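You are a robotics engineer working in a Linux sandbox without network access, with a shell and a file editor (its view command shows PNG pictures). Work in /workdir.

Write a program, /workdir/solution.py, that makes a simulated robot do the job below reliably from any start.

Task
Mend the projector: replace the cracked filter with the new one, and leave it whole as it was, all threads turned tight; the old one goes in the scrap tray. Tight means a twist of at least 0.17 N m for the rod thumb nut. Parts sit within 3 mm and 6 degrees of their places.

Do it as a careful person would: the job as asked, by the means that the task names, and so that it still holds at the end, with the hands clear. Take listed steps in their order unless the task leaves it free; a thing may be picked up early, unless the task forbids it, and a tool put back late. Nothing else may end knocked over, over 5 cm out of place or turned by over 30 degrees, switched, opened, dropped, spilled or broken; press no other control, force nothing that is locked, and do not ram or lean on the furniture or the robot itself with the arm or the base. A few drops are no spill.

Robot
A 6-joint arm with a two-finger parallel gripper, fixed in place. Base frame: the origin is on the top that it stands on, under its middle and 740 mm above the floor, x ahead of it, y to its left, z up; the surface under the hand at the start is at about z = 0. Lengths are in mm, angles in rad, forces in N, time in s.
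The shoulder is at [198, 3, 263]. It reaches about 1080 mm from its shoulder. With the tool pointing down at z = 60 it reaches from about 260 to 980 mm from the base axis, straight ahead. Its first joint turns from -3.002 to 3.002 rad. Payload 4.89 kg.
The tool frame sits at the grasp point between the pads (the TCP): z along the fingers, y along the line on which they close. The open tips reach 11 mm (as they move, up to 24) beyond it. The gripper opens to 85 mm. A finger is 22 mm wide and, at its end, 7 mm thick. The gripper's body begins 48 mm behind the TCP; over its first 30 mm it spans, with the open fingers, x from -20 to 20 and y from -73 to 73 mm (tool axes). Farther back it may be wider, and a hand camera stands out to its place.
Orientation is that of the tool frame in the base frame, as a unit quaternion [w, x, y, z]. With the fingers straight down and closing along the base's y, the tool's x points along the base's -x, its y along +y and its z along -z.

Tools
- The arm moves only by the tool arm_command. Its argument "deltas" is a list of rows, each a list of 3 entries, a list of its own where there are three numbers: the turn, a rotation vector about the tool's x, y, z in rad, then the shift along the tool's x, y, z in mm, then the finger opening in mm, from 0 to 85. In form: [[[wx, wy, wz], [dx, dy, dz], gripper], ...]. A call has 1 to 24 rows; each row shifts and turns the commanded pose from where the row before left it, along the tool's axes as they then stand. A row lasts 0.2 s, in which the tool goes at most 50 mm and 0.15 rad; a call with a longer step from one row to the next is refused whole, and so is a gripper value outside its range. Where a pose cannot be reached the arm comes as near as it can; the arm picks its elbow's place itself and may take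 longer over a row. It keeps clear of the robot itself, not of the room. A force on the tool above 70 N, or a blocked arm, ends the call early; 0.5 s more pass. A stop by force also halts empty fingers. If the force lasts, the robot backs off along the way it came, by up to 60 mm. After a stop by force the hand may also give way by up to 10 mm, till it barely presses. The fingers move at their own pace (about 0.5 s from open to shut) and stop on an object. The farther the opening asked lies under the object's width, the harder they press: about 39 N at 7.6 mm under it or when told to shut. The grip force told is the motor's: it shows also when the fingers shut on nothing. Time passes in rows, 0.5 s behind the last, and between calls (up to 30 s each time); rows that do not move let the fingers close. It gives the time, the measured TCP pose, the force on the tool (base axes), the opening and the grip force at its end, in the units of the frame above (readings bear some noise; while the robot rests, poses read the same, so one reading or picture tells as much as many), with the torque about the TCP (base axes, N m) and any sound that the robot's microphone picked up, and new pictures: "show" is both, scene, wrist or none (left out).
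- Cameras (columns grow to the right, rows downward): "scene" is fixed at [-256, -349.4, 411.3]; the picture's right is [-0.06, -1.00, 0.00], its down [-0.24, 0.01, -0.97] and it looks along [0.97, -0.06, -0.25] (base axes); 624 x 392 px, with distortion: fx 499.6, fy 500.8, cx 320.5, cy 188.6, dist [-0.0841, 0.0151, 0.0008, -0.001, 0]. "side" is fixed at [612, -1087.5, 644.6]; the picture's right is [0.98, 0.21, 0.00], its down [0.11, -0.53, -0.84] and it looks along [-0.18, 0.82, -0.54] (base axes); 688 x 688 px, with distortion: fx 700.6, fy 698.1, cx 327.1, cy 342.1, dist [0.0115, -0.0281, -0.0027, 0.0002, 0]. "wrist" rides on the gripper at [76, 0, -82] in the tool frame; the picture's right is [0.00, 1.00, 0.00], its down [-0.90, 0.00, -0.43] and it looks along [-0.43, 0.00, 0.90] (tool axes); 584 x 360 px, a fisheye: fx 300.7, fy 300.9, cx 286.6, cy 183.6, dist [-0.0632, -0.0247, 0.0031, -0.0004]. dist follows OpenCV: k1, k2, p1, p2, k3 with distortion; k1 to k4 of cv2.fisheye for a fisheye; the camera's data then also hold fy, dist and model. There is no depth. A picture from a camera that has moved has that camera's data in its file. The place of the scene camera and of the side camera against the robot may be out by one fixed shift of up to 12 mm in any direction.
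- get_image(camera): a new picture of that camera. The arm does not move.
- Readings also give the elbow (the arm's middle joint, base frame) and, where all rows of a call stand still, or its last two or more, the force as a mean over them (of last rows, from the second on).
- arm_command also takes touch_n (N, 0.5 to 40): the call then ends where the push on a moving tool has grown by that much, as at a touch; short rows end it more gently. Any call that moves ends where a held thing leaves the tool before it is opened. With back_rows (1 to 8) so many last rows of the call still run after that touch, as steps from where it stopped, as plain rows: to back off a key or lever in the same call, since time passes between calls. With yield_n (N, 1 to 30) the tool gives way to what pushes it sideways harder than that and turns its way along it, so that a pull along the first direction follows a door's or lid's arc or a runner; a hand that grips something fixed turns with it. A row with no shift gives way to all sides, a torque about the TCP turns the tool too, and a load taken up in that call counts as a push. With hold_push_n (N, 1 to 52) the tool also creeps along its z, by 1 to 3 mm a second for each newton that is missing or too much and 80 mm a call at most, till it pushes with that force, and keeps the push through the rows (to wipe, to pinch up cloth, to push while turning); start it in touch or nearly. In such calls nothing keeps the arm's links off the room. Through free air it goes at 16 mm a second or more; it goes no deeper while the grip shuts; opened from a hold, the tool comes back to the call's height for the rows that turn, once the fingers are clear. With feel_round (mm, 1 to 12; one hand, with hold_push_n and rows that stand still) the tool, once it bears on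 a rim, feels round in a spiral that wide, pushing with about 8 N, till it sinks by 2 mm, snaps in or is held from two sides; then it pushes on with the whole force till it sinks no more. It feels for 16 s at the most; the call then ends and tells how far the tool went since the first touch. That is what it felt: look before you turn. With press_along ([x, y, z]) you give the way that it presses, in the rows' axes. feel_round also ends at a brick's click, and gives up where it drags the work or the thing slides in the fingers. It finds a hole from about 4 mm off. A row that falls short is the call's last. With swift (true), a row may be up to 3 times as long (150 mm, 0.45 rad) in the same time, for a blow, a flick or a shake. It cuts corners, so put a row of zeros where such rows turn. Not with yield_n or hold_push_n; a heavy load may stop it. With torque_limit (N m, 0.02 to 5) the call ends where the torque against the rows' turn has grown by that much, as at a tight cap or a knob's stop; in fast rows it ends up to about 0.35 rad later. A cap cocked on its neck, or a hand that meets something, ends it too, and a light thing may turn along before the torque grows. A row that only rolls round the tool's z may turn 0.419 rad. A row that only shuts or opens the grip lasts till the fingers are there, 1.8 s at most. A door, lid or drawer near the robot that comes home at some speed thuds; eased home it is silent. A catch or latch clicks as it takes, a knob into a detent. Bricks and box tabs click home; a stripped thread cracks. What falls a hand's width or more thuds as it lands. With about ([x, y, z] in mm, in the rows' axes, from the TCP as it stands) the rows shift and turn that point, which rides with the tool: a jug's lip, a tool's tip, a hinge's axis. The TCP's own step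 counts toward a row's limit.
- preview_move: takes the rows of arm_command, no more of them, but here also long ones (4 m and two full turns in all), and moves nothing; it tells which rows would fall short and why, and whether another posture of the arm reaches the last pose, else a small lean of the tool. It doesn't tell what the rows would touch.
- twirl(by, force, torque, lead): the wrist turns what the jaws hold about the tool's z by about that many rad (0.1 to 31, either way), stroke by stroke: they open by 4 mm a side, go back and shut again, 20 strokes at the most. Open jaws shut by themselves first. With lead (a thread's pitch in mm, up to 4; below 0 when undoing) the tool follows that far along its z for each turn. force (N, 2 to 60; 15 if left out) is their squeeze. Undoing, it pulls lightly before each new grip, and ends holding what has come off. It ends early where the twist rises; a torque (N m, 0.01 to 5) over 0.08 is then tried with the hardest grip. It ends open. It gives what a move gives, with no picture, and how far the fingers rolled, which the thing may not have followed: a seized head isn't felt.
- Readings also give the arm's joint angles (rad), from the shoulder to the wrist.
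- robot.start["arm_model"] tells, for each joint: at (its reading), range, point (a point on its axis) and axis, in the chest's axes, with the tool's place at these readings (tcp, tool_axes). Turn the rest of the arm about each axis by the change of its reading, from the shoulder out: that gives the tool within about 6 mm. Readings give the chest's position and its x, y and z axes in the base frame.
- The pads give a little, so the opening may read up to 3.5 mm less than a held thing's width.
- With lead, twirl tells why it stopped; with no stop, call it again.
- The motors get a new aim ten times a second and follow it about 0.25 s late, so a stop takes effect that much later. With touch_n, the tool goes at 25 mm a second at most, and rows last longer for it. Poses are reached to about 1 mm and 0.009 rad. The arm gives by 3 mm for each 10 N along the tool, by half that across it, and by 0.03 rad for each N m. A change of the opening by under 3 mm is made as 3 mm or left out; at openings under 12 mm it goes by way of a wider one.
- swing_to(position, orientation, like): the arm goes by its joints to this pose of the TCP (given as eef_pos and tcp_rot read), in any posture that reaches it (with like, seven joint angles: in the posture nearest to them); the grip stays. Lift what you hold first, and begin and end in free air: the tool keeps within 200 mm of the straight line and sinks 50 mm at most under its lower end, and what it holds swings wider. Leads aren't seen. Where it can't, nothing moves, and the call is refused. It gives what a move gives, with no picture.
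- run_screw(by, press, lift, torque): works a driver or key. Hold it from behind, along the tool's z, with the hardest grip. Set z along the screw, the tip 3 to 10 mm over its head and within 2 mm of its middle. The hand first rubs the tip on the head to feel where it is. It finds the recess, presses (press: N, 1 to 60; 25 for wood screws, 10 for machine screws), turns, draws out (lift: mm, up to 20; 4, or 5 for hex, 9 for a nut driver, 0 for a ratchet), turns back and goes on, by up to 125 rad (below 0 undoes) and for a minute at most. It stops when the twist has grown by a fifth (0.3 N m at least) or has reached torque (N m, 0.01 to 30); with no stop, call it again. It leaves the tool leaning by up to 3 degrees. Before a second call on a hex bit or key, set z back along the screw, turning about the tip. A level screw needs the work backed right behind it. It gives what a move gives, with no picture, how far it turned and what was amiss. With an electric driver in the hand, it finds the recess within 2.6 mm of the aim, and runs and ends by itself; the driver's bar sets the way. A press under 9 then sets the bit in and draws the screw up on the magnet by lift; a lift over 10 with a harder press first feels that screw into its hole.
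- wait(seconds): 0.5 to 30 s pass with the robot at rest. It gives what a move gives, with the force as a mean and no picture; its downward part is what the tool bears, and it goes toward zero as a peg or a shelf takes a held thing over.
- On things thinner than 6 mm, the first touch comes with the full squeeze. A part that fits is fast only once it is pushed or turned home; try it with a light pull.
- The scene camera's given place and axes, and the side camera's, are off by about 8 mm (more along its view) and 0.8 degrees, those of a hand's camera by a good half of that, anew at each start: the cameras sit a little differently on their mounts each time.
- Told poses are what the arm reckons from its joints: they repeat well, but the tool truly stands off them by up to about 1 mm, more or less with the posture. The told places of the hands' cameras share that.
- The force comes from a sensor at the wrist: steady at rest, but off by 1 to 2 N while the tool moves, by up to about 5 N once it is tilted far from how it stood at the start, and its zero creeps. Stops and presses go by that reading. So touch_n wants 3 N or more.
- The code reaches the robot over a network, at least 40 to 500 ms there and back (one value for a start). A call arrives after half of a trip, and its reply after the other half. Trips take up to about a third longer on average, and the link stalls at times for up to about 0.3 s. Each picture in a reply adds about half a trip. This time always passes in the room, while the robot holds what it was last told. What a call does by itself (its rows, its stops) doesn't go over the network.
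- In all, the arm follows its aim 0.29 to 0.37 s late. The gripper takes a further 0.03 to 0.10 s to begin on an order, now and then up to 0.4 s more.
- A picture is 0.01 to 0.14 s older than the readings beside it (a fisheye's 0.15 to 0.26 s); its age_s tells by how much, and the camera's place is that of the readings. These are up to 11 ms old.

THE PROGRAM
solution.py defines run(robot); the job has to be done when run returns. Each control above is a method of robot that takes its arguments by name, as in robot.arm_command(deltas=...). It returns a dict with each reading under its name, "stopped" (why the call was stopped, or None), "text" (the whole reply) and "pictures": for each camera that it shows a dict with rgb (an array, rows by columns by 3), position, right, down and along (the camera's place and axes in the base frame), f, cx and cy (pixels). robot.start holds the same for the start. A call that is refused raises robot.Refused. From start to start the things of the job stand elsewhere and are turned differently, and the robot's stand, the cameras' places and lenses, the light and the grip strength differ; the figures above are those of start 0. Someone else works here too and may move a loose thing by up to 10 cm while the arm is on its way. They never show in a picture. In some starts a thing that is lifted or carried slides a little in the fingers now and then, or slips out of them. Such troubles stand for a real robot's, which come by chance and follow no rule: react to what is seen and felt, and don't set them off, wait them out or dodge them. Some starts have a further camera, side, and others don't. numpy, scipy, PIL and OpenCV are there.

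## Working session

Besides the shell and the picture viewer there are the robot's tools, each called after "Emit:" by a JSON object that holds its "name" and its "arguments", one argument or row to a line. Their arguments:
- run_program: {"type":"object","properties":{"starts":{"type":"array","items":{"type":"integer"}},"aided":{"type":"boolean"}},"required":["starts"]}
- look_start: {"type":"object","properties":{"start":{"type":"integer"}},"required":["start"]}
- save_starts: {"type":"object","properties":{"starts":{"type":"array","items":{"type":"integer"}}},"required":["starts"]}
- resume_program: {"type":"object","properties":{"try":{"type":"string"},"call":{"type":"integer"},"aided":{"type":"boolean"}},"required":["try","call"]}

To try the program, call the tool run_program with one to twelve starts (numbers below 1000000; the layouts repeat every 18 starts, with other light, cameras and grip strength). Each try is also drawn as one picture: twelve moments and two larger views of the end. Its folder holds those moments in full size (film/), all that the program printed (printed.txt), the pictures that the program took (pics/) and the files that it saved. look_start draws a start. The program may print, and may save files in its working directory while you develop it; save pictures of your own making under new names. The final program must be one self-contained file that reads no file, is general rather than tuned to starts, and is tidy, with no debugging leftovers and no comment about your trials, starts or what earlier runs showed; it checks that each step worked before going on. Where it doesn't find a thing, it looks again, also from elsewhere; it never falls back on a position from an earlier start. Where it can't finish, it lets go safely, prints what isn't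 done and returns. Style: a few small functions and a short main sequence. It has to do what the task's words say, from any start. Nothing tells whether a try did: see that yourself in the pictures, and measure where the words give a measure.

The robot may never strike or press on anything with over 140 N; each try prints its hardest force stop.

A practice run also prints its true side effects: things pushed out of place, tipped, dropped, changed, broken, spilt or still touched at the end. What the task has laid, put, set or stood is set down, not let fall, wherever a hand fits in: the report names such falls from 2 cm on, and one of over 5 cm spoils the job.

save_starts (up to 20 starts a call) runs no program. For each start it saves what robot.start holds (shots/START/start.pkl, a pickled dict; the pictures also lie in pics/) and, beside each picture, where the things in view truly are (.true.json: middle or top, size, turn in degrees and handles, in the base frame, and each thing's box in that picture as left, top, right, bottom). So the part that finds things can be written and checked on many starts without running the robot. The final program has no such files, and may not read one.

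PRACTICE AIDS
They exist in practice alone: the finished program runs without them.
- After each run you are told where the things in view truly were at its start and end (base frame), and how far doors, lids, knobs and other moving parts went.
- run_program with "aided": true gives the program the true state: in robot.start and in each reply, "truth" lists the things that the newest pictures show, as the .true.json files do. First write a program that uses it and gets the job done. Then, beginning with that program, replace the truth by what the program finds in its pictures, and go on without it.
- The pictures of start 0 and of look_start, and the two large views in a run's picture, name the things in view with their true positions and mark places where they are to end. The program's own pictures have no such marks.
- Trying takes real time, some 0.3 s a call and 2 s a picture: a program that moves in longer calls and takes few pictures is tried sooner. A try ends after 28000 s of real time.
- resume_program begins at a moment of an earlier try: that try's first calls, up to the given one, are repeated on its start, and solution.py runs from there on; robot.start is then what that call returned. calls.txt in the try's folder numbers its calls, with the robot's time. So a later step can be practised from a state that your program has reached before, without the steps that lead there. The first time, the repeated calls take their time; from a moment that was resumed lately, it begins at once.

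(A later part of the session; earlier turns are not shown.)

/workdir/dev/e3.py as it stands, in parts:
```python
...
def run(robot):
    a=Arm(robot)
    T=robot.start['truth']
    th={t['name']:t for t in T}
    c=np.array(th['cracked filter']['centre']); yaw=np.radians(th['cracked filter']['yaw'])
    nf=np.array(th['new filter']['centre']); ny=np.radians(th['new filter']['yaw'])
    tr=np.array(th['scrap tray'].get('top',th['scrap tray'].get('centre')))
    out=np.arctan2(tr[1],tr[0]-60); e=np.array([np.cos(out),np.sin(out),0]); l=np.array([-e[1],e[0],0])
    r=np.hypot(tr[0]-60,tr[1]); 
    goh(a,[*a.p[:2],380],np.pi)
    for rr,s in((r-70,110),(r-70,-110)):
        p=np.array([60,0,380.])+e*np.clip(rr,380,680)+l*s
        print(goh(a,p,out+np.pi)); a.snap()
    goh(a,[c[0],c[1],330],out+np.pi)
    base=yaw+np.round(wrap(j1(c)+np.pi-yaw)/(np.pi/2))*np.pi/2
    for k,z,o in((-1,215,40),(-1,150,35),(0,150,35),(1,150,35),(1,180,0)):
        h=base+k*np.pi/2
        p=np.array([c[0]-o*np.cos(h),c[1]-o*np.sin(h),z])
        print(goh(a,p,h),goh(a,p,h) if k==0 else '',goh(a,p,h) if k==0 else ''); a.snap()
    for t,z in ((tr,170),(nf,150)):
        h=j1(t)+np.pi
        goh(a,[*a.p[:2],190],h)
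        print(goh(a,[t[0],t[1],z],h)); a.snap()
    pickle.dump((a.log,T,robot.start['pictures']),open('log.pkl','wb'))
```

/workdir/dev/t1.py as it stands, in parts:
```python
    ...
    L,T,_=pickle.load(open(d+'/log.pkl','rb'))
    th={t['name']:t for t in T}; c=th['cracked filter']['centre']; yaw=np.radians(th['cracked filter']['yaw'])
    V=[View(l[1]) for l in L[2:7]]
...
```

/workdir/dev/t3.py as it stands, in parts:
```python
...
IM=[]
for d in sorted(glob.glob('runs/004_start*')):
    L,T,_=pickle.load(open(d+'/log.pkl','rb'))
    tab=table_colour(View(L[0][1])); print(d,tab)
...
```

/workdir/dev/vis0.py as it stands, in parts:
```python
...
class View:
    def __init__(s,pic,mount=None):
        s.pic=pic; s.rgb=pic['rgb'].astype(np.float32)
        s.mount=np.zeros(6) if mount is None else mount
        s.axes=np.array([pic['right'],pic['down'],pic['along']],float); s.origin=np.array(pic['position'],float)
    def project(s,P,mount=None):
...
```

View /tmp/m.png

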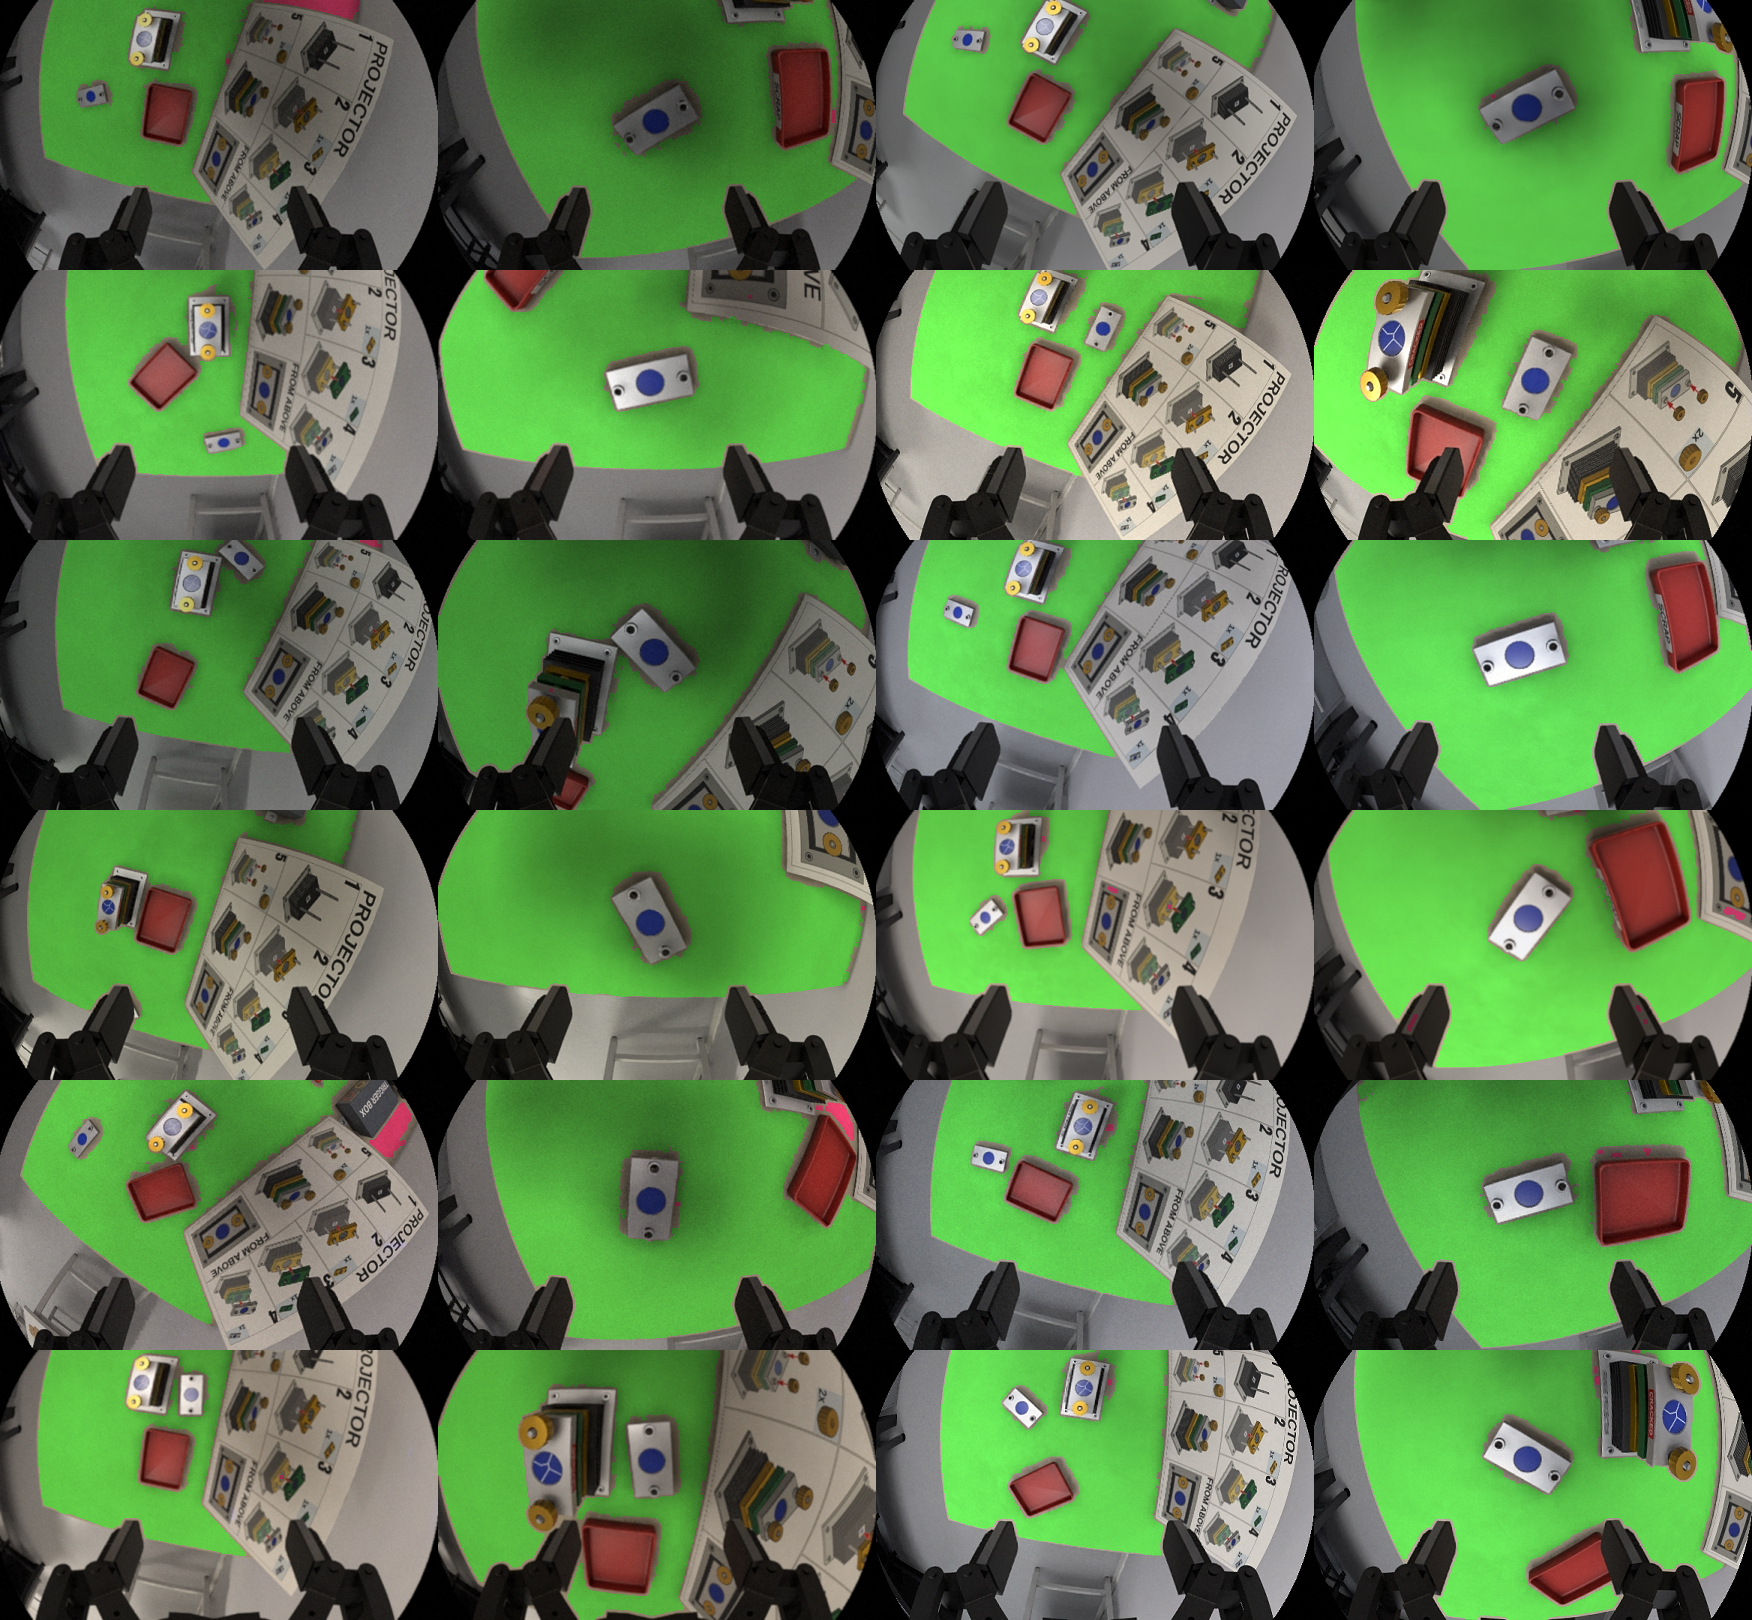

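```bash
cd /workdir; cat > dev/p1_vision.py <<'E'
"""Mend the projector: undo its two thumb nuts, swap the cracked filter for the new one, tighten the nuts."""
from collections import namedtuple

import cv2
import numpy as np
from scipy import ndimage
from scipy.optimize import least_squares
from scipy.spatial.transform import Rotation

# Sizes of the parts (mm); heights are those of undersides, above the bench.
ROD_X, ROD_TOP = 34.0, 112.0
FILTER_SEAT, NUT_SEAT, TRAY_FLOOR = 76.0, 94.0, 4.0
FILTER_WIDTH, NUT_WIDTH, BOSS_WIDTH = 44.0, 24.5, 12.0
PITCH = 1.0
TIGHT = 0.30  # N m; the task asks for 0.17 at least

# Heights of the tool point for looking closely, and for passing over everything on the bench.
NEAR, HIGH = 150.0, 340.0


class Trouble(Exception):
    """A step could not be done."""


# ---------------------------------------------------------------- poses (4 x 4 matrices)

def frame(position=(0, 0, 0), turn=(0, 0, 0)):
    pose = np.eye(4)
    pose[:3, :3], pose[:3, 3] = Rotation.from_rotvec(turn).as_matrix(), position
    return pose


def upright(xy, z, heading=0.0):
    return frame((xy[0], xy[1], z), (0, 0, heading))


def downward(xy, z, heading):
    """The tool pointing down, with its camera side toward the heading."""
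    return upright(xy, z, heading) @ frame(turn=(np.pi, 0, 0))


def place(pose, points):
    return np.asarray(points, float) @ pose[:3, :3].T + pose[:3, 3]


def xy_of(pose):
    return pose[:2, 3]


def heading_of(pose):
    return np.arctan2(pose[1, 0], pose[0, 0])


def turn_of(pose):
    return Rotation.from_matrix(pose[:3, :3]).as_rotvec()


def tilt_of(pose):
    return np.arccos(min(1.0, abs(pose[2, 2])))


def apart(a, b):
    return np.linalg.norm(xy_of(a) - xy_of(b))


def along(angle):
    return np.stack([np.cos(angle), np.sin(angle)], -1)


def wrap(angle):
    return (angle + np.pi) % (2 * np.pi) - np.pi


def grid(centre, half, cell, z):
    steps = np.arange(-half, half + cell, cell)
    x, y = np.meshgrid(centre[0] + steps, centre[1] + steps)
    return np.stack([x, y, np.full_like(x, z)], -1)


# ---------------------------------------------------------------- what the parts look like

# An outline has a row for each edge point: place, outward normal, the colour that is stronger inside,
# and the side from which it shows (1: the camera's side, -1: the far side, 0: any).
BRASS, BLUE, RED, DARK = (.5, .5, -1), (-.5, -.5, 1), (1, -.5, -.5), (-.2, -.2, -.2)


def circle(x, z, radius, colour, side=0, count=48):
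    normals = along(np.arange(count) * 2 * np.pi / count)
    return np.array([[x + radius * u, radius * v, z, u, v, 0, *colour, side] for u, v in normals])


def rectangle(half_x, half_y, z, colour, side=0):
    rows = [[s * half_x, t * half_y, z, s, 0, 0] for s in (-1, 1) for t in np.linspace(-.8, .8, 9)]
    rows += [[t * half_x, s * half_y, z, 0, s, 0] for s in (-1, 1) for t in np.linspace(-.85, .85, 15)]
    return np.array([[*row, *colour, side] for row in rows])


def nut_outline(x=0.0, z=0.0):
    return np.vstack([circle(x, z + 15, 12.0, BRASS, -1), circle(x, z + 1.5, 10.9, BRASS, 1),
                      circle(x, z + 15, 3.65, BLUE, 0, 24)])


# A kind of thing: its outline, and the colour, height and diameter of the patch by which it is noticed.
Kind = namedtuple("Kind", "outline colour height diameter")
NUT = Kind(nut_outline(), BRASS, 9, 27)
FILTER = Kind(np.vstack([circle(0, 11, 13.6, BLUE), rectangle(42, 22, 11.5, BLUE),
                         circle(-ROD_X, 18, 3.6, DARK, 0, 24), circle(ROD_X, 18, 3.6, DARK, 0, 24)]), BLUE, 11, 27)
TRAY = Kind(np.vstack([rectangle(62.5, 47.5, 22, RED, -1), rectangle(62.5, 47.5, 0, RED, 1)]), RED, 12, 128)
PROJECTOR = Kind(np.vstack([circle(0, FILTER_SEAT + 11, 13.6, BLUE), nut_outline(-ROD_X, NUT_SEAT),
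                            nut_outline(ROD_X, NUT_SEAT)]), BLUE, FILTER_SEAT + 11, 27)


def strength(rgb, colour):
    """How strongly each pixel has the colour, whatever its brightness."""
    r, g, b = np.moveaxis(np.log(rgb + 8), -1, 0)
    if colour == BLUE:
        return 1.5 * (b - np.maximum(r, g))
    return r - g - abs(g - b) / 2 if colour == RED else g - b - np.maximum(r - g - .4, 0) - np.maximum(g - r, 0)


# ---------------------------------------------------------------- pictures

class View:
    """One picture; mount is the camera's shift and turn from its told place."""

    def __init__(self, picture, mount=(0,) * 6):
        self.lens, self.mount = picture, mount
        self.rgb = cv2.GaussianBlur(picture["rgb"].astype(np.float32), (0, 0), .6)
        self.origin = np.array(picture["position"], float)
        self.axes = np.array([picture["right"], picture["down"], picture["along"]], float)
        self.bench = self.bench_colour()
        self.floor = self.floor_heights()

    def project(self, points, mount=None):
        mount, lens = self.mount if mount is None else mount, self.lens
        seen = ((points - self.origin) @ self.axes.T - mount[:3]) @ Rotation.from_rotvec(mount[3:]).as_matrix()
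        off = np.hypot(seen[..., 0], seen[..., 1]) + 1e-9
        angle = np.arctan2(off, seen[..., 2])
        fisheye = lens.get("model") == "fisheye"
        radius = angle if fisheye else np.tan(angle)
        radius = radius * (1 + sum(k * radius ** (2 * i + 2)
                                   for i, k in enumerate(lens.get("dist", [])[:4 if fisheye else 2])))
        pixels = seen[..., :2] * (radius / off)[..., None] * [lens["f"], lens.get("fy", lens["f"])]
        return np.where((angle < (1.1 if fisheye else .8))[..., None], pixels + [lens["cx"], lens["cy"]], -99)

    def colours(self, pixels):
        return cv2.remap(self.rgb, pixels.astype(np.float32), None, cv2.INTER_LINEAR)

    def bench_colour(self):
        """The commonest beige of the picture."""
        rgb = cv2.blur(self.rgb, (9, 9))[::4, ::4].reshape(-1, 3) + 1
        warmth = np.log(rgb[:, :2].mean(1) / rgb[:, 2])
        beige = (warmth > .03) & (warmth < .5) & (abs(np.log(rgb[:, 0] / rgb[:, 1])) < .3) & (rgb.sum(1) > 120)
        if beige.sum() < 50:
            return np.median(rgb, 0)
        return np.median(rgb[beige & (warmth >= np.percentile(warmth[beige], 60))], 0)

    def floor_heights(self):
        """For each pixel, the height down to which its ray is known to be free: to bare bench, or to the tray."""
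        smooth = cv2.GaussianBlur(self.rgb, (0, 0), 1.4)
        r, g, b = np.moveaxis(np.log((smooth + 8) / (self.bench + 8)), -1, 0)
        light = (r + g + b) / 3
        plain = cv2.morphologyEx(light, cv2.MORPH_GRADIENT, np.ones((3, 3), np.uint8)) < .06
        bare = plain & (abs((r + g) / 2 - b) < .075) & (abs(r - g) < .07) & (light > -.8)
        floor = np.full(bare.shape, np.inf)
        for mask, height, least in ((strength(smooth, RED) > .35, 24, 900), (bare, 0, 6000)):
            labels, _ = ndimage.label(ndimage.binary_opening(mask, np.ones((5, 5))))
            floor[(labels > 0) & (np.bincount(labels.ravel())[labels] > least)] = height
        return floor

    def floor_behind(self, points):
        pixels = np.moveaxis(self.project(points)[..., ::-1], -1, 0)
        return ndimage.map_coordinates(self.floor, pixels, order=0, cval=np.inf)


def patches(view, kind, z, centre, half):
    """Middles of the patches with the kind's colour and size, were it standing at height z."""
    cell = kind.diameter / 20
    points = grid(centre, half, cell, z + kind.height)
    level, found = strength(view.colours(view.project(points)), kind.colour), []
    for threshold in (.6, .35, .2):
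        mask = ndimage.binary_fill_holes(ndimage.binary_closing(level > threshold, iterations=2))
        labels, _ = ndimage.label(ndimage.binary_opening(mask, iterations=2))
        sizes = 2 * cell * np.sqrt(np.bincount(labels.ravel()) / np.pi)
        for label in np.flatnonzero(abs(sizes / kind.diameter - 1) < .3):
            middle = points[labels == label].mean(0)[:2]
            if all(np.linalg.norm(middle - other) > kind.diameter / 3 for other in found):
                found.append(middle)
    return found


def edge_profiles(view, outline, pose, reach):
    """For each edge point that shows: its row, pixel and normal, and the fall of its colour across the edge."""
    points, normals = place(pose, outline[:, :3]), outline[:, 3:6] @ pose[:3, :3].T
    pixels, sight = view.project(points), view.origin - points
    distance = np.linalg.norm(sight, axis=1)
    tangent = view.project(points + .1 * np.cross(pose[:3, 2], normals)) - pixels
    across = tangent[:, ::-1] * [1, -1] / (np.linalg.norm(tangent, axis=1, keepdims=True) + 1e-9)
    across *= np.sign(((view.project(points + .1 * normals) - pixels) * across).sum(1, keepdims=True))
    shows = (normals * sight).sum(1) / distance * outline[:, 9] > -.02
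    shows &= ((pixels > 4) & (pixels < np.array(view.rgb.shape[1::-1]) - 5)).all(1)
    span = np.ceil(max(3, reach * view.lens["f"] / distance.mean()))
    steps = np.arange(-span, span + .1, .5)
    colours = view.colours(pixels[:, None] + steps[:, None] * across[:, None]) / view.bench
    fall = -2 * ndimage.gaussian_filter1d((colours * outline[:, None, 6:9]).sum(2), 1.6, 1, 1, mode="nearest")
    return outline[shows], pixels[shows], across[shows], steps, fall[shows]


def find_edges(view, outline, pose, reach):
    """The edges found within reach (mm) of the outline, and the share of it that lies on an edge."""
    outline, pixels, across, steps, fall = edge_profiles(view, outline, pose, reach)
    peak = np.clip(fall.argmax(1), 1, len(steps) - 2)
    before, top, after = (fall[np.arange(len(peak)), peak + i] for i in (-1, 0, 1))
    shift = steps[peak] + .25 * (before - after) / np.minimum(before - 2 * top + after, -1e-9)
    good = (top >= np.maximum(before, after)) & (top > .018)
    share = (good & (abs(shift) < 1)).sum() / max(len(good), 30)
    return (outline[good, :3], (pixels + shift[:, None] * across)[good], across[good]), share


def misfit(view, edges, pose, mount=None):
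    points, pixels, across = edges
    return ((view.project(place(pose, points), mount) - pixels) * across).sum(1)


def solve(errors, spread, start=None):
    """Robust least squares, for values that are expected within their spread of zero."""
    spread = np.array(spread, float)
    start = np.zeros(len(spread)) if start is None else start / np.maximum(spread, 1e-9)
    return spread * least_squares(lambda v: np.append(errors(v * spread), .5 * v), start, loss="soft_l1",
                                  f_scale=.4, max_nfev=15, diff_step=None, ftol=1e-4).x


FLAT = (10, 10, 0, 0, 0, .2)           # a thing that stands at a known height
RAISED = (10, 10, 10, 0, 0, .2)        # an upright thing whose height is in doubt
PINCHED = (4, 1, 2, .01, .1, .02)      # a thing that can slide and pivot between the pads


def fit(view, kind, guess, spread=FLAT, reach=5.0):
    """The pose near the guess at which the outline lies on the picture's edges, and how much of it does."""
    change, pose = np.zeros(6), guess
    for part in (1, .7, .45, .25, .15):
        edges, _ = find_edges(view, kind.outline, pose, reach * part)
        if len(edges[0]) < 12:
            return guess, 0.0
        change = solve(lambda v: misfit(view, edges, guess @ frame(v[:3], v[3:])), spread, change)
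        pose = guess @ frame(change[:3], change[3:])
    return pose, find_edges(view, kind.outline, pose, 0)[1]


def detect(view, kind, z, centre, half, spread=FLAT, least=.6):
    """Poses of the things of this kind that stand at height z around the centre, the best match first."""
    def contrast(pose):
        fall = edge_profiles(view, kind.outline, pose, kind.diameter / 10)[-1]
        return np.sqrt(np.maximum(fall.max(1), 0)).sum()

    found = []
    for middle in patches(view, kind, z, centre, half):
        turns = [0] if kind is NUT else np.arange(0, np.pi, .08)
        guess = max((upright(middle, z, turn) for turn in turns), key=contrast)
        found.append(fit(view, kind, guess, spread, max(5, kind.diameter / 10)))
    return [pose for pose, share in sorted(found, key=lambda f: -f[1]) if share > least]


def calibrate(sightings):
    """The wrist camera's mount error and the projector's pose, from views of it as (view, rough pose)."""
    guess = upright(np.mean([xy_of(pose) for _, pose in sightings], 0), 0, heading_of(sightings[0][1]))
    poses = [pose @ frame(turn=(0, 0, np.pi * (pose[:2, 0] @ guess[:2, 0] < 0))) for _, pose in sightings]
    values = np.zeros(12)
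    for _ in range(3):
        edges = [(view, find_edges(view, PROJECTOR.outline, pose, 1)[0]) for (view, _), pose in zip(sightings, poses)]
        values = solve(lambda v: np.concatenate([misfit(view, found, guess @ frame(v[6:9], v[9:]), v[:6])
                                                 for view, found in edges]), (5, 5, 10, .01, .01, .01) + FLAT, values)
        poses = [guess @ frame(values[6:9], values[9:])] * len(poses)
        for view, _ in sightings:
            view.mount = values[:6]
    share = np.mean([find_edges(view, PROJECTOR.outline, poses[0], 0)[1] for view, _ in sightings])
    return values[:6], poses[0], share
E
cat > dev/t4.py <<'E'
from p1_vision import *
import pickle,glob,time
np.set_printoptions(suppress=True,linewidth=200,precision=2)
def shares(view,kind,z,c,half,spread):
    out=[]
    for p in detect(view,kind,z,c,half,spread,0.3):
        out.append((p,find_edges(view,kind.outline,p,0)[1]))
    return out
def fmt(l,c): return ' '.join(f'({p[0,3]-c[0]:.0f},{p[1,3]-c[1]:.0f},{p[2,3]:.0f}|{s:.2f})' for p,s in l)
for d in sorted(glob.glob('runs/004_start*')):
    t=time.time()
    L,T,SP=pickle.load(open(d+'/log.pkl','rb'))
    th={t['name']:t for t in T}; c=th['cracked filter']['centre']; yaw=np.radians(th['cracked filter']['yaw'])
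    nf=th['new filter']['centre']; tr=th['scrap tray'].get('top',th['scrap tray'].get('centre'))
    V=[View(l[1]) for l in L]
    print(d[-7:],'scene',[np.round(m-tr[:2]) for m in patches(View(SP['scene']),TRAY,0,(400,-100),900)],'over',[fmt(shares(v,PROJECTOR,0,tr,400,RAISED),c) for v in V[:2]])
    S=[(v,shares(v,PROJECTOR,0,c,40,RAISED)) for v in V[2:7]]
    m,p,sh=calibrate([(v,s[0][0]) for v,s in S if s])
    print('   cal',[round(float(s[0][1]),2) if s else 0 for v,s in S],m[:3],m[3:]*1e3,p[:2,3]-c[:2],round(np.degrees(wrap(2*(heading_of(p)-yaw))/2),2),round(sh,2))
    for v in V: v.mount=m
    print('   filter',[fmt(shares(V[i],FILTER,0,c,400,FLAT),nf) for i in (0,1,8)],'tray',[fmt(shares(V[i],TRAY,0,c,400,FLAT),tr) for i in (0,1,7)],'nut',[fmt(shares(V[i],NUT,0,c,400,FLAT),c) for i in (0,7)],round(time.time()-t,1))
E
export OMP_NUM_THREADS=1; python3 dev/t4.py
```

```text
_start0 scene [array([9., 5.])] over ['(14,-265,-160|0.34) (320,-44,-85|0.31)', '(11,-4,-11|0.97) (22,-218,-95|0.36) (264,-32,1|0.30)']
   cal [0.82, 0.94, 0.91, 0.94, 0.96] [ -1.26  -7.52 -12.01] [ 2.38 -7.51 17.47] [-0.11 -0.15] -0.47 0.92
   filter ['(-3,1,0|0.95) (297,166,0|0.33)', '(-1,-0,0|1.00) (310,188,0|0.37) (1,224,0|0.33)', '(-1,-0,0|0.99)'] tray ['(-0,-2,0|0.81)', '(2,-1,0|0.54)', '(0,-0,0|0.69)'] nut ['(277,-9,0|0.60) (330,-74,0|0.52) (-50,5,0|0.43) (11,-57,0|0.41) (223,132,0|0.36)', '(279,139,0|0.74) (263,219,0|0.45) (299,7,0|0.44)'] 2.3
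_start1 scene [array([ 1., 24.])] over ['(328,-5,-86|0.47) (-67,-214,-107|0.44)', '(-7,0,8|0.96) (277,229,-109|0.78) (262,-6,14|0.52) (-61,-194,-78|0.38)']
   cal [0.89, 0.9, 0.93, 0.93, 0.95] [-0.07 -0.81 14.14] [-8.44  8.74 -2.49] [-0.11 -0.38] 0.11 0.92
   filter ['(4,2,0|0.99) (377,191,0|0.33)', '(1,-1,0|1.00) (57,220,0|0.40) (303,384,0|0.39)', '(-0,-1,0|1.00) (105,257,0|0.34)'] tray ['(4,1,0|0.81)', '(2,2,0|0.56)', '(1,0,0|1.00)'] nut ['(298,33,0|0.72) (353,-31,0|0.71) (378,249,0|0.55) (248,184,0|0.50) (267,132,0|0.48) (195,256,0|0.42) (-40,12,0|0.37) (22,-49,0|0.32)', '(283,301,0|0.45)'] 2.4
start10 scene [array([  7., -13.])] over ['(-2,5,-1|0.97) (119,-139,-95|0.48) (29,-282,-100|0.34)', '(-3,4,-2|0.95) (31,-279,-96|0.35)']
   cal [0.87, 0.91, 0.96, 0.92, 0.97] [2.21 0.89 2.03] [-6.29  5.88  3.54] [ 0.41 -0.01] -0.06 0.93
   filter ['(2,2,0|0.89) (-30,266,0|0.45) (90,137,0|0.31)', '(0,1,0|0.94) (99,138,0|0.40) (345,-12,0|0.39) (-16,268,0|0.31)', '(1,-1,0|1.00)'] tray ['(1,0,0|0.81)', '(1,0,0|1.00)', '(-0,-0,0|1.00)'] nut ['(124,-93,0|0.72) (117,-177,0|0.71) (308,35,0|0.52) (332,86,0|0.51) (189,58,0|0.38) (247,-242,0|0.37) (-1,-53,0|0.32)', '(150,-187,0|0.48) (157,-93,0|0.42)'] 2.3
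start11 scene [array([ 5., -5.])] over ['', '(6,6,-2|0.97) (205,-212,-12|0.40)']
   cal [0.89, 0.87, 0.92, 0.94, 0.95] [-4.17 -2.17 -1.65] [-15.28  -6.67   2.64] [0.47 1.27] -0.55 0.93
   filter ['(1,1,0|1.00) (96,-237,0|0.36)', '(1,-1,0|0.98) (191,-61,0|0.38) (126,-231,0|0.35)', '(0,2,0|0.99) (108,-277,0|0.33)'] tray ['(0,-1,0|0.84)', '(2,-1,0|0.48)', '(1,0,0|1.00)'] nut ['(220,-293,0|0.71) (231,-209,0|0.70) (307,-74,0|0.55) (324,13,0|0.38) (282,-122,0|0.38) (-23,-47,0|0.36) (-22,39,0|0.33) (249,-90,0|0.33)', '(359,-103,0|0.62) (413,-33,0|0.33)'] 2.2
start12 scene [array([ -0., -29.])] over ['(208,-146,-52|0.46)', '(-2,7,3|1.00) (376,20,-106|0.66) (37,60,-14|0.51) (179,-131,-11|0.45)']
   cal [0.89, 0.9, 0.93, 0.92, 0.96] [0.26 0.58 5.69] [-4.47  1.91  7.45] [0.48 0.96] -0.2 0.92
   filter ['(1,3,0|1.00) (210,-65,0|0.37) (142,-227,0|0.36)', '(0,2,0|0.92) (-42,-61,0|0.44) (262,-60,0|0.44)', '(1,1,0|0.99) (146,-273,0|0.53)'] tray ['(-1,1,0|0.77)', '(1,1,0|0.46)', '(1,1,0|1.00)'] nut ['(210,-201,0|0.86) (227,-118,0|0.76) (324,26,0|0.59) (350,113,0|0.55) (293,-25,0|0.44) (394,-144,0|0.41) (-9,-44,0|0.32) (-9,43,0|0.31)', ''] 2.1
start15 scene [array([-2., 27.])] over ['(-7,-5,7|0.95) (211,35,-80|0.44) (-30,-234,-104|0.35)', '(-5,-5,6|0.98) (171,273,-106|0.61) (184,36,-9|0.36) (-22,-213,-69|0.30)']
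   cal [0.94, 0.88, 0.94, 0.93, 0.95] [ 7.11 -2.87  9.42] [-8.02  4.69 -9.51] [-0.02  0.59] 0.34 0.93
   filter ['(4,0,0|0.99) (5,185,0|0.41) (230,250,0|0.31)', '(3,-2,0|1.00) (25,227,0|0.42) (238,272,0|0.31)', '(-0,-2,0|1.00)'] tray ['(4,-1,0|0.86)', '(3,-0,0|0.54)', '(3,-1,0|1.00)'] nut ['(237,10,0|0.65) (293,157,0|0.63) (188,79,0|0.59) (224,306,0|0.52) (207,363,0|0.49) (365,46,0|0.41) (314,343,0|0.40) (134,240,0|0.39) (15,-56,0|0.32) (-47,5,0|0.32)', '(195,107,0|0.33) (251,29,0|0.32)'] 2.5
start17 scene [array([1., 5.])] over ['(4,-5,0|0.96) (160,239,-42|0.32)', '(1,-3,4|0.93)']
   cal [0.89, 0.94, 0.96, 0.93, 0.98] [3.45 2.14 5.75] [11.18 -4.88  7.85] [ 1.02 -0.64] -0.27 0.93
   filter ['(-267,-83,0|0.53) (-115,191,0|0.31)', '(2,-2,0|0.94) (-281,-46,0|0.40)', '(1,-0,0|0.99)'] tray ['(2,-1,0|0.86)', '(2,0,0|0.60)', '(1,-1,0|1.00)'] nut ['(66,394,0|0.67) (137,242,0|0.49) (-3,-44,0|0.48) (323,373,0|0.46) (3,285,0|0.38) (13,398,0|0.37) (222,244,0|0.36) (83,-44,0|0.33)', '(50,338,0|0.58) (-15,376,0|0.42) (242,271,0|0.40)'] 2.4
_start2 scene [array([-29.,  30.])] over ['(-7,-2,2|0.92) (153,189,-91|0.42) (167,-113,-123|0.36)', '(-8,0,5|0.99) (128,183,-23|0.42) (153,-87,-80|0.33)']
   cal [0.88, 0.87, 0.96, 0.94, 0.95] [ 0.53  2.19 10.1 ] [-4.72 -3.87 -5.1 ] [-0.39 -0.81] 0.38 0.92
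   filter ['(2,1,0|0.89) (-154,57,0|0.40) (-3,273,0|0.38)', '(1,-1,0|0.99) (-10,297,0|0.35)', '(0,-0,0|0.99) (-13,324,0|0.33)'] tray ['(3,-0,0|1.00)', '(2,-0,0|0.85)', '(2,-0,0|1.00)'] nut ['(-27,351,0|0.62) (109,190,0|0.61) (194,180,0|0.59) (-42,-41,0|0.47) (44,-40,0|0.42) (-80,372,0|0.36) (-43,252,0|0.32)', '(197,209,0|0.38) (102,219,0|0.34)'] 2.5
_start3 scene [array([-2., 24.])] over ['(109,210,-40|0.44) (166,-178,-84|0.34)', '(2,1,9|0.98) (-91,343,-91|0.61) (99,182,2|0.39) (162,-174,-93|0.32)']
   cal [0.82, 0.92, 0.9, 0.91, 0.96] [-1.59 -6.88 14.73] [ 3.27 10.75 -9.68] [0.44 0.29] 0.57 0.88
   filter ['(3,4,0|0.97) (-41,388,0|0.35)', '(3,-1,0|0.85) (-173,189,0|0.36)', '(1,-1,0|0.99)'] tray ['(2,3,0|0.94)', '(2,-0,0|0.67)', '(0,1,0|0.71)'] nut ['(71,224,0|0.76) (155,215,0|0.71) (-82,306,0|0.59) (217,377,0|0.45) (-172,323,0|0.42) (-28,279,0|0.41) (59,-9,0|0.32) (-382,201,0|0.32) (-28,-10,0|0.32)', ''] 2.4
_start5 scene [array([21., 51.])] over ['(1,0,2|0.96) (186,-135,-77|0.44) (-187,-124,-90|0.37)', '(3,1,1|1.00) (295,70,-125|0.69) (150,-114,-2|0.49)']
   cal [0.9, 0.91, 0.95, 0.93, 0.98] [-2.79  0.27  5.08] [ 9.62 -2.2   5.48] [0.2  0.22] -0.4 0.9
   filter ['(-5,3,0|0.99) (358,-14,0|0.36) (175,118,0|0.35) (363,158,0|0.33)', '(-3,1,0|1.00) (408,173,0|0.37) (217,132,0|0.35)', '(-3,1,0|0.99)'] tray ['(-5,-0,0|0.67)', '(-2,-0,0|0.79)', '(-2,-3,0|0.69)'] nut ['(185,-174,0|0.73) (173,-91,0|0.72) (356,132,0|0.62) (341,76,0|0.60) (209,72,0|0.47) (203,161,0|0.40) (160,19,0|0.39) (199,15,0|0.32) (-5,-46,0|0.31)', '(203,30,0|0.50) (224,-175,0|0.48) (211,-82,0|0.44)'] 2.3
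_start6 scene [array([ -3., -19.])] over ['', '(-1,-1,-12|0.94) (215,2,18|0.35)']
   cal [0.85, 0.9, 0.92, 0.93, 0.96] [ 0.61  3.04 -6.4 ] [0.13 0.12 8.73] [-0.22 -0.  ] -0.33 0.91
   filter ['(205,-45,0|0.31)', '(1,-1,0|1.00) (-62,-35,0|0.34) (217,-24,0|0.32)', '(0,0,0|0.99)'] tray ['(1,-2,0|0.81)', '(1,-1,0|0.52)', '(0,0,0|0.96)'] nut ['(241,36,0|0.65) (246,230,0|0.62) (304,-22,0|0.58) (8,-56,0|0.45) (-52,6,0|0.43) (333,263,0|0.35) (219,275,0|0.34)', '(211,192,0|0.86) (325,-5,0|0.59) (257,59,0|0.39) (170,142,0|0.39)'] 2.3
_start7 scene [array([10., -1.])] over ['(-2,-4,-9|1.00) (55,-128,-82|0.36)', '(-3,-4,-6|1.00) (19,403,-147|0.64) (176,235,-26|0.52) (55,-128,-84|0.32)']
   cal [0.87, 0.9, 0.93, 0.9, 0.98] [ 1.41  3.12 -2.66] [-1.88 -3.99 16.14] [ 0.41 -0.03] -0.66 0.87
   filter ['(-2,-2,0|1.00) (149,388,0|0.34)', '(1,-2,0|1.00) (-60,162,0|0.44) (-21,445,0|0.35)', '(-1,-1,0|1.00)'] tray ['(1,-6,0|0.73)', '(3,-4,0|0.67)', '(-0,-0,0|1.00)'] nut ['(164,259,0|0.84) (247,272,0|0.81) (11,301,0|0.59) (64,289,0|0.48) (-76,295,0|0.48) (41,245,0|0.40) (-43,-3,0|0.31) (42,-4,0|0.30)', ''] 2.2
```

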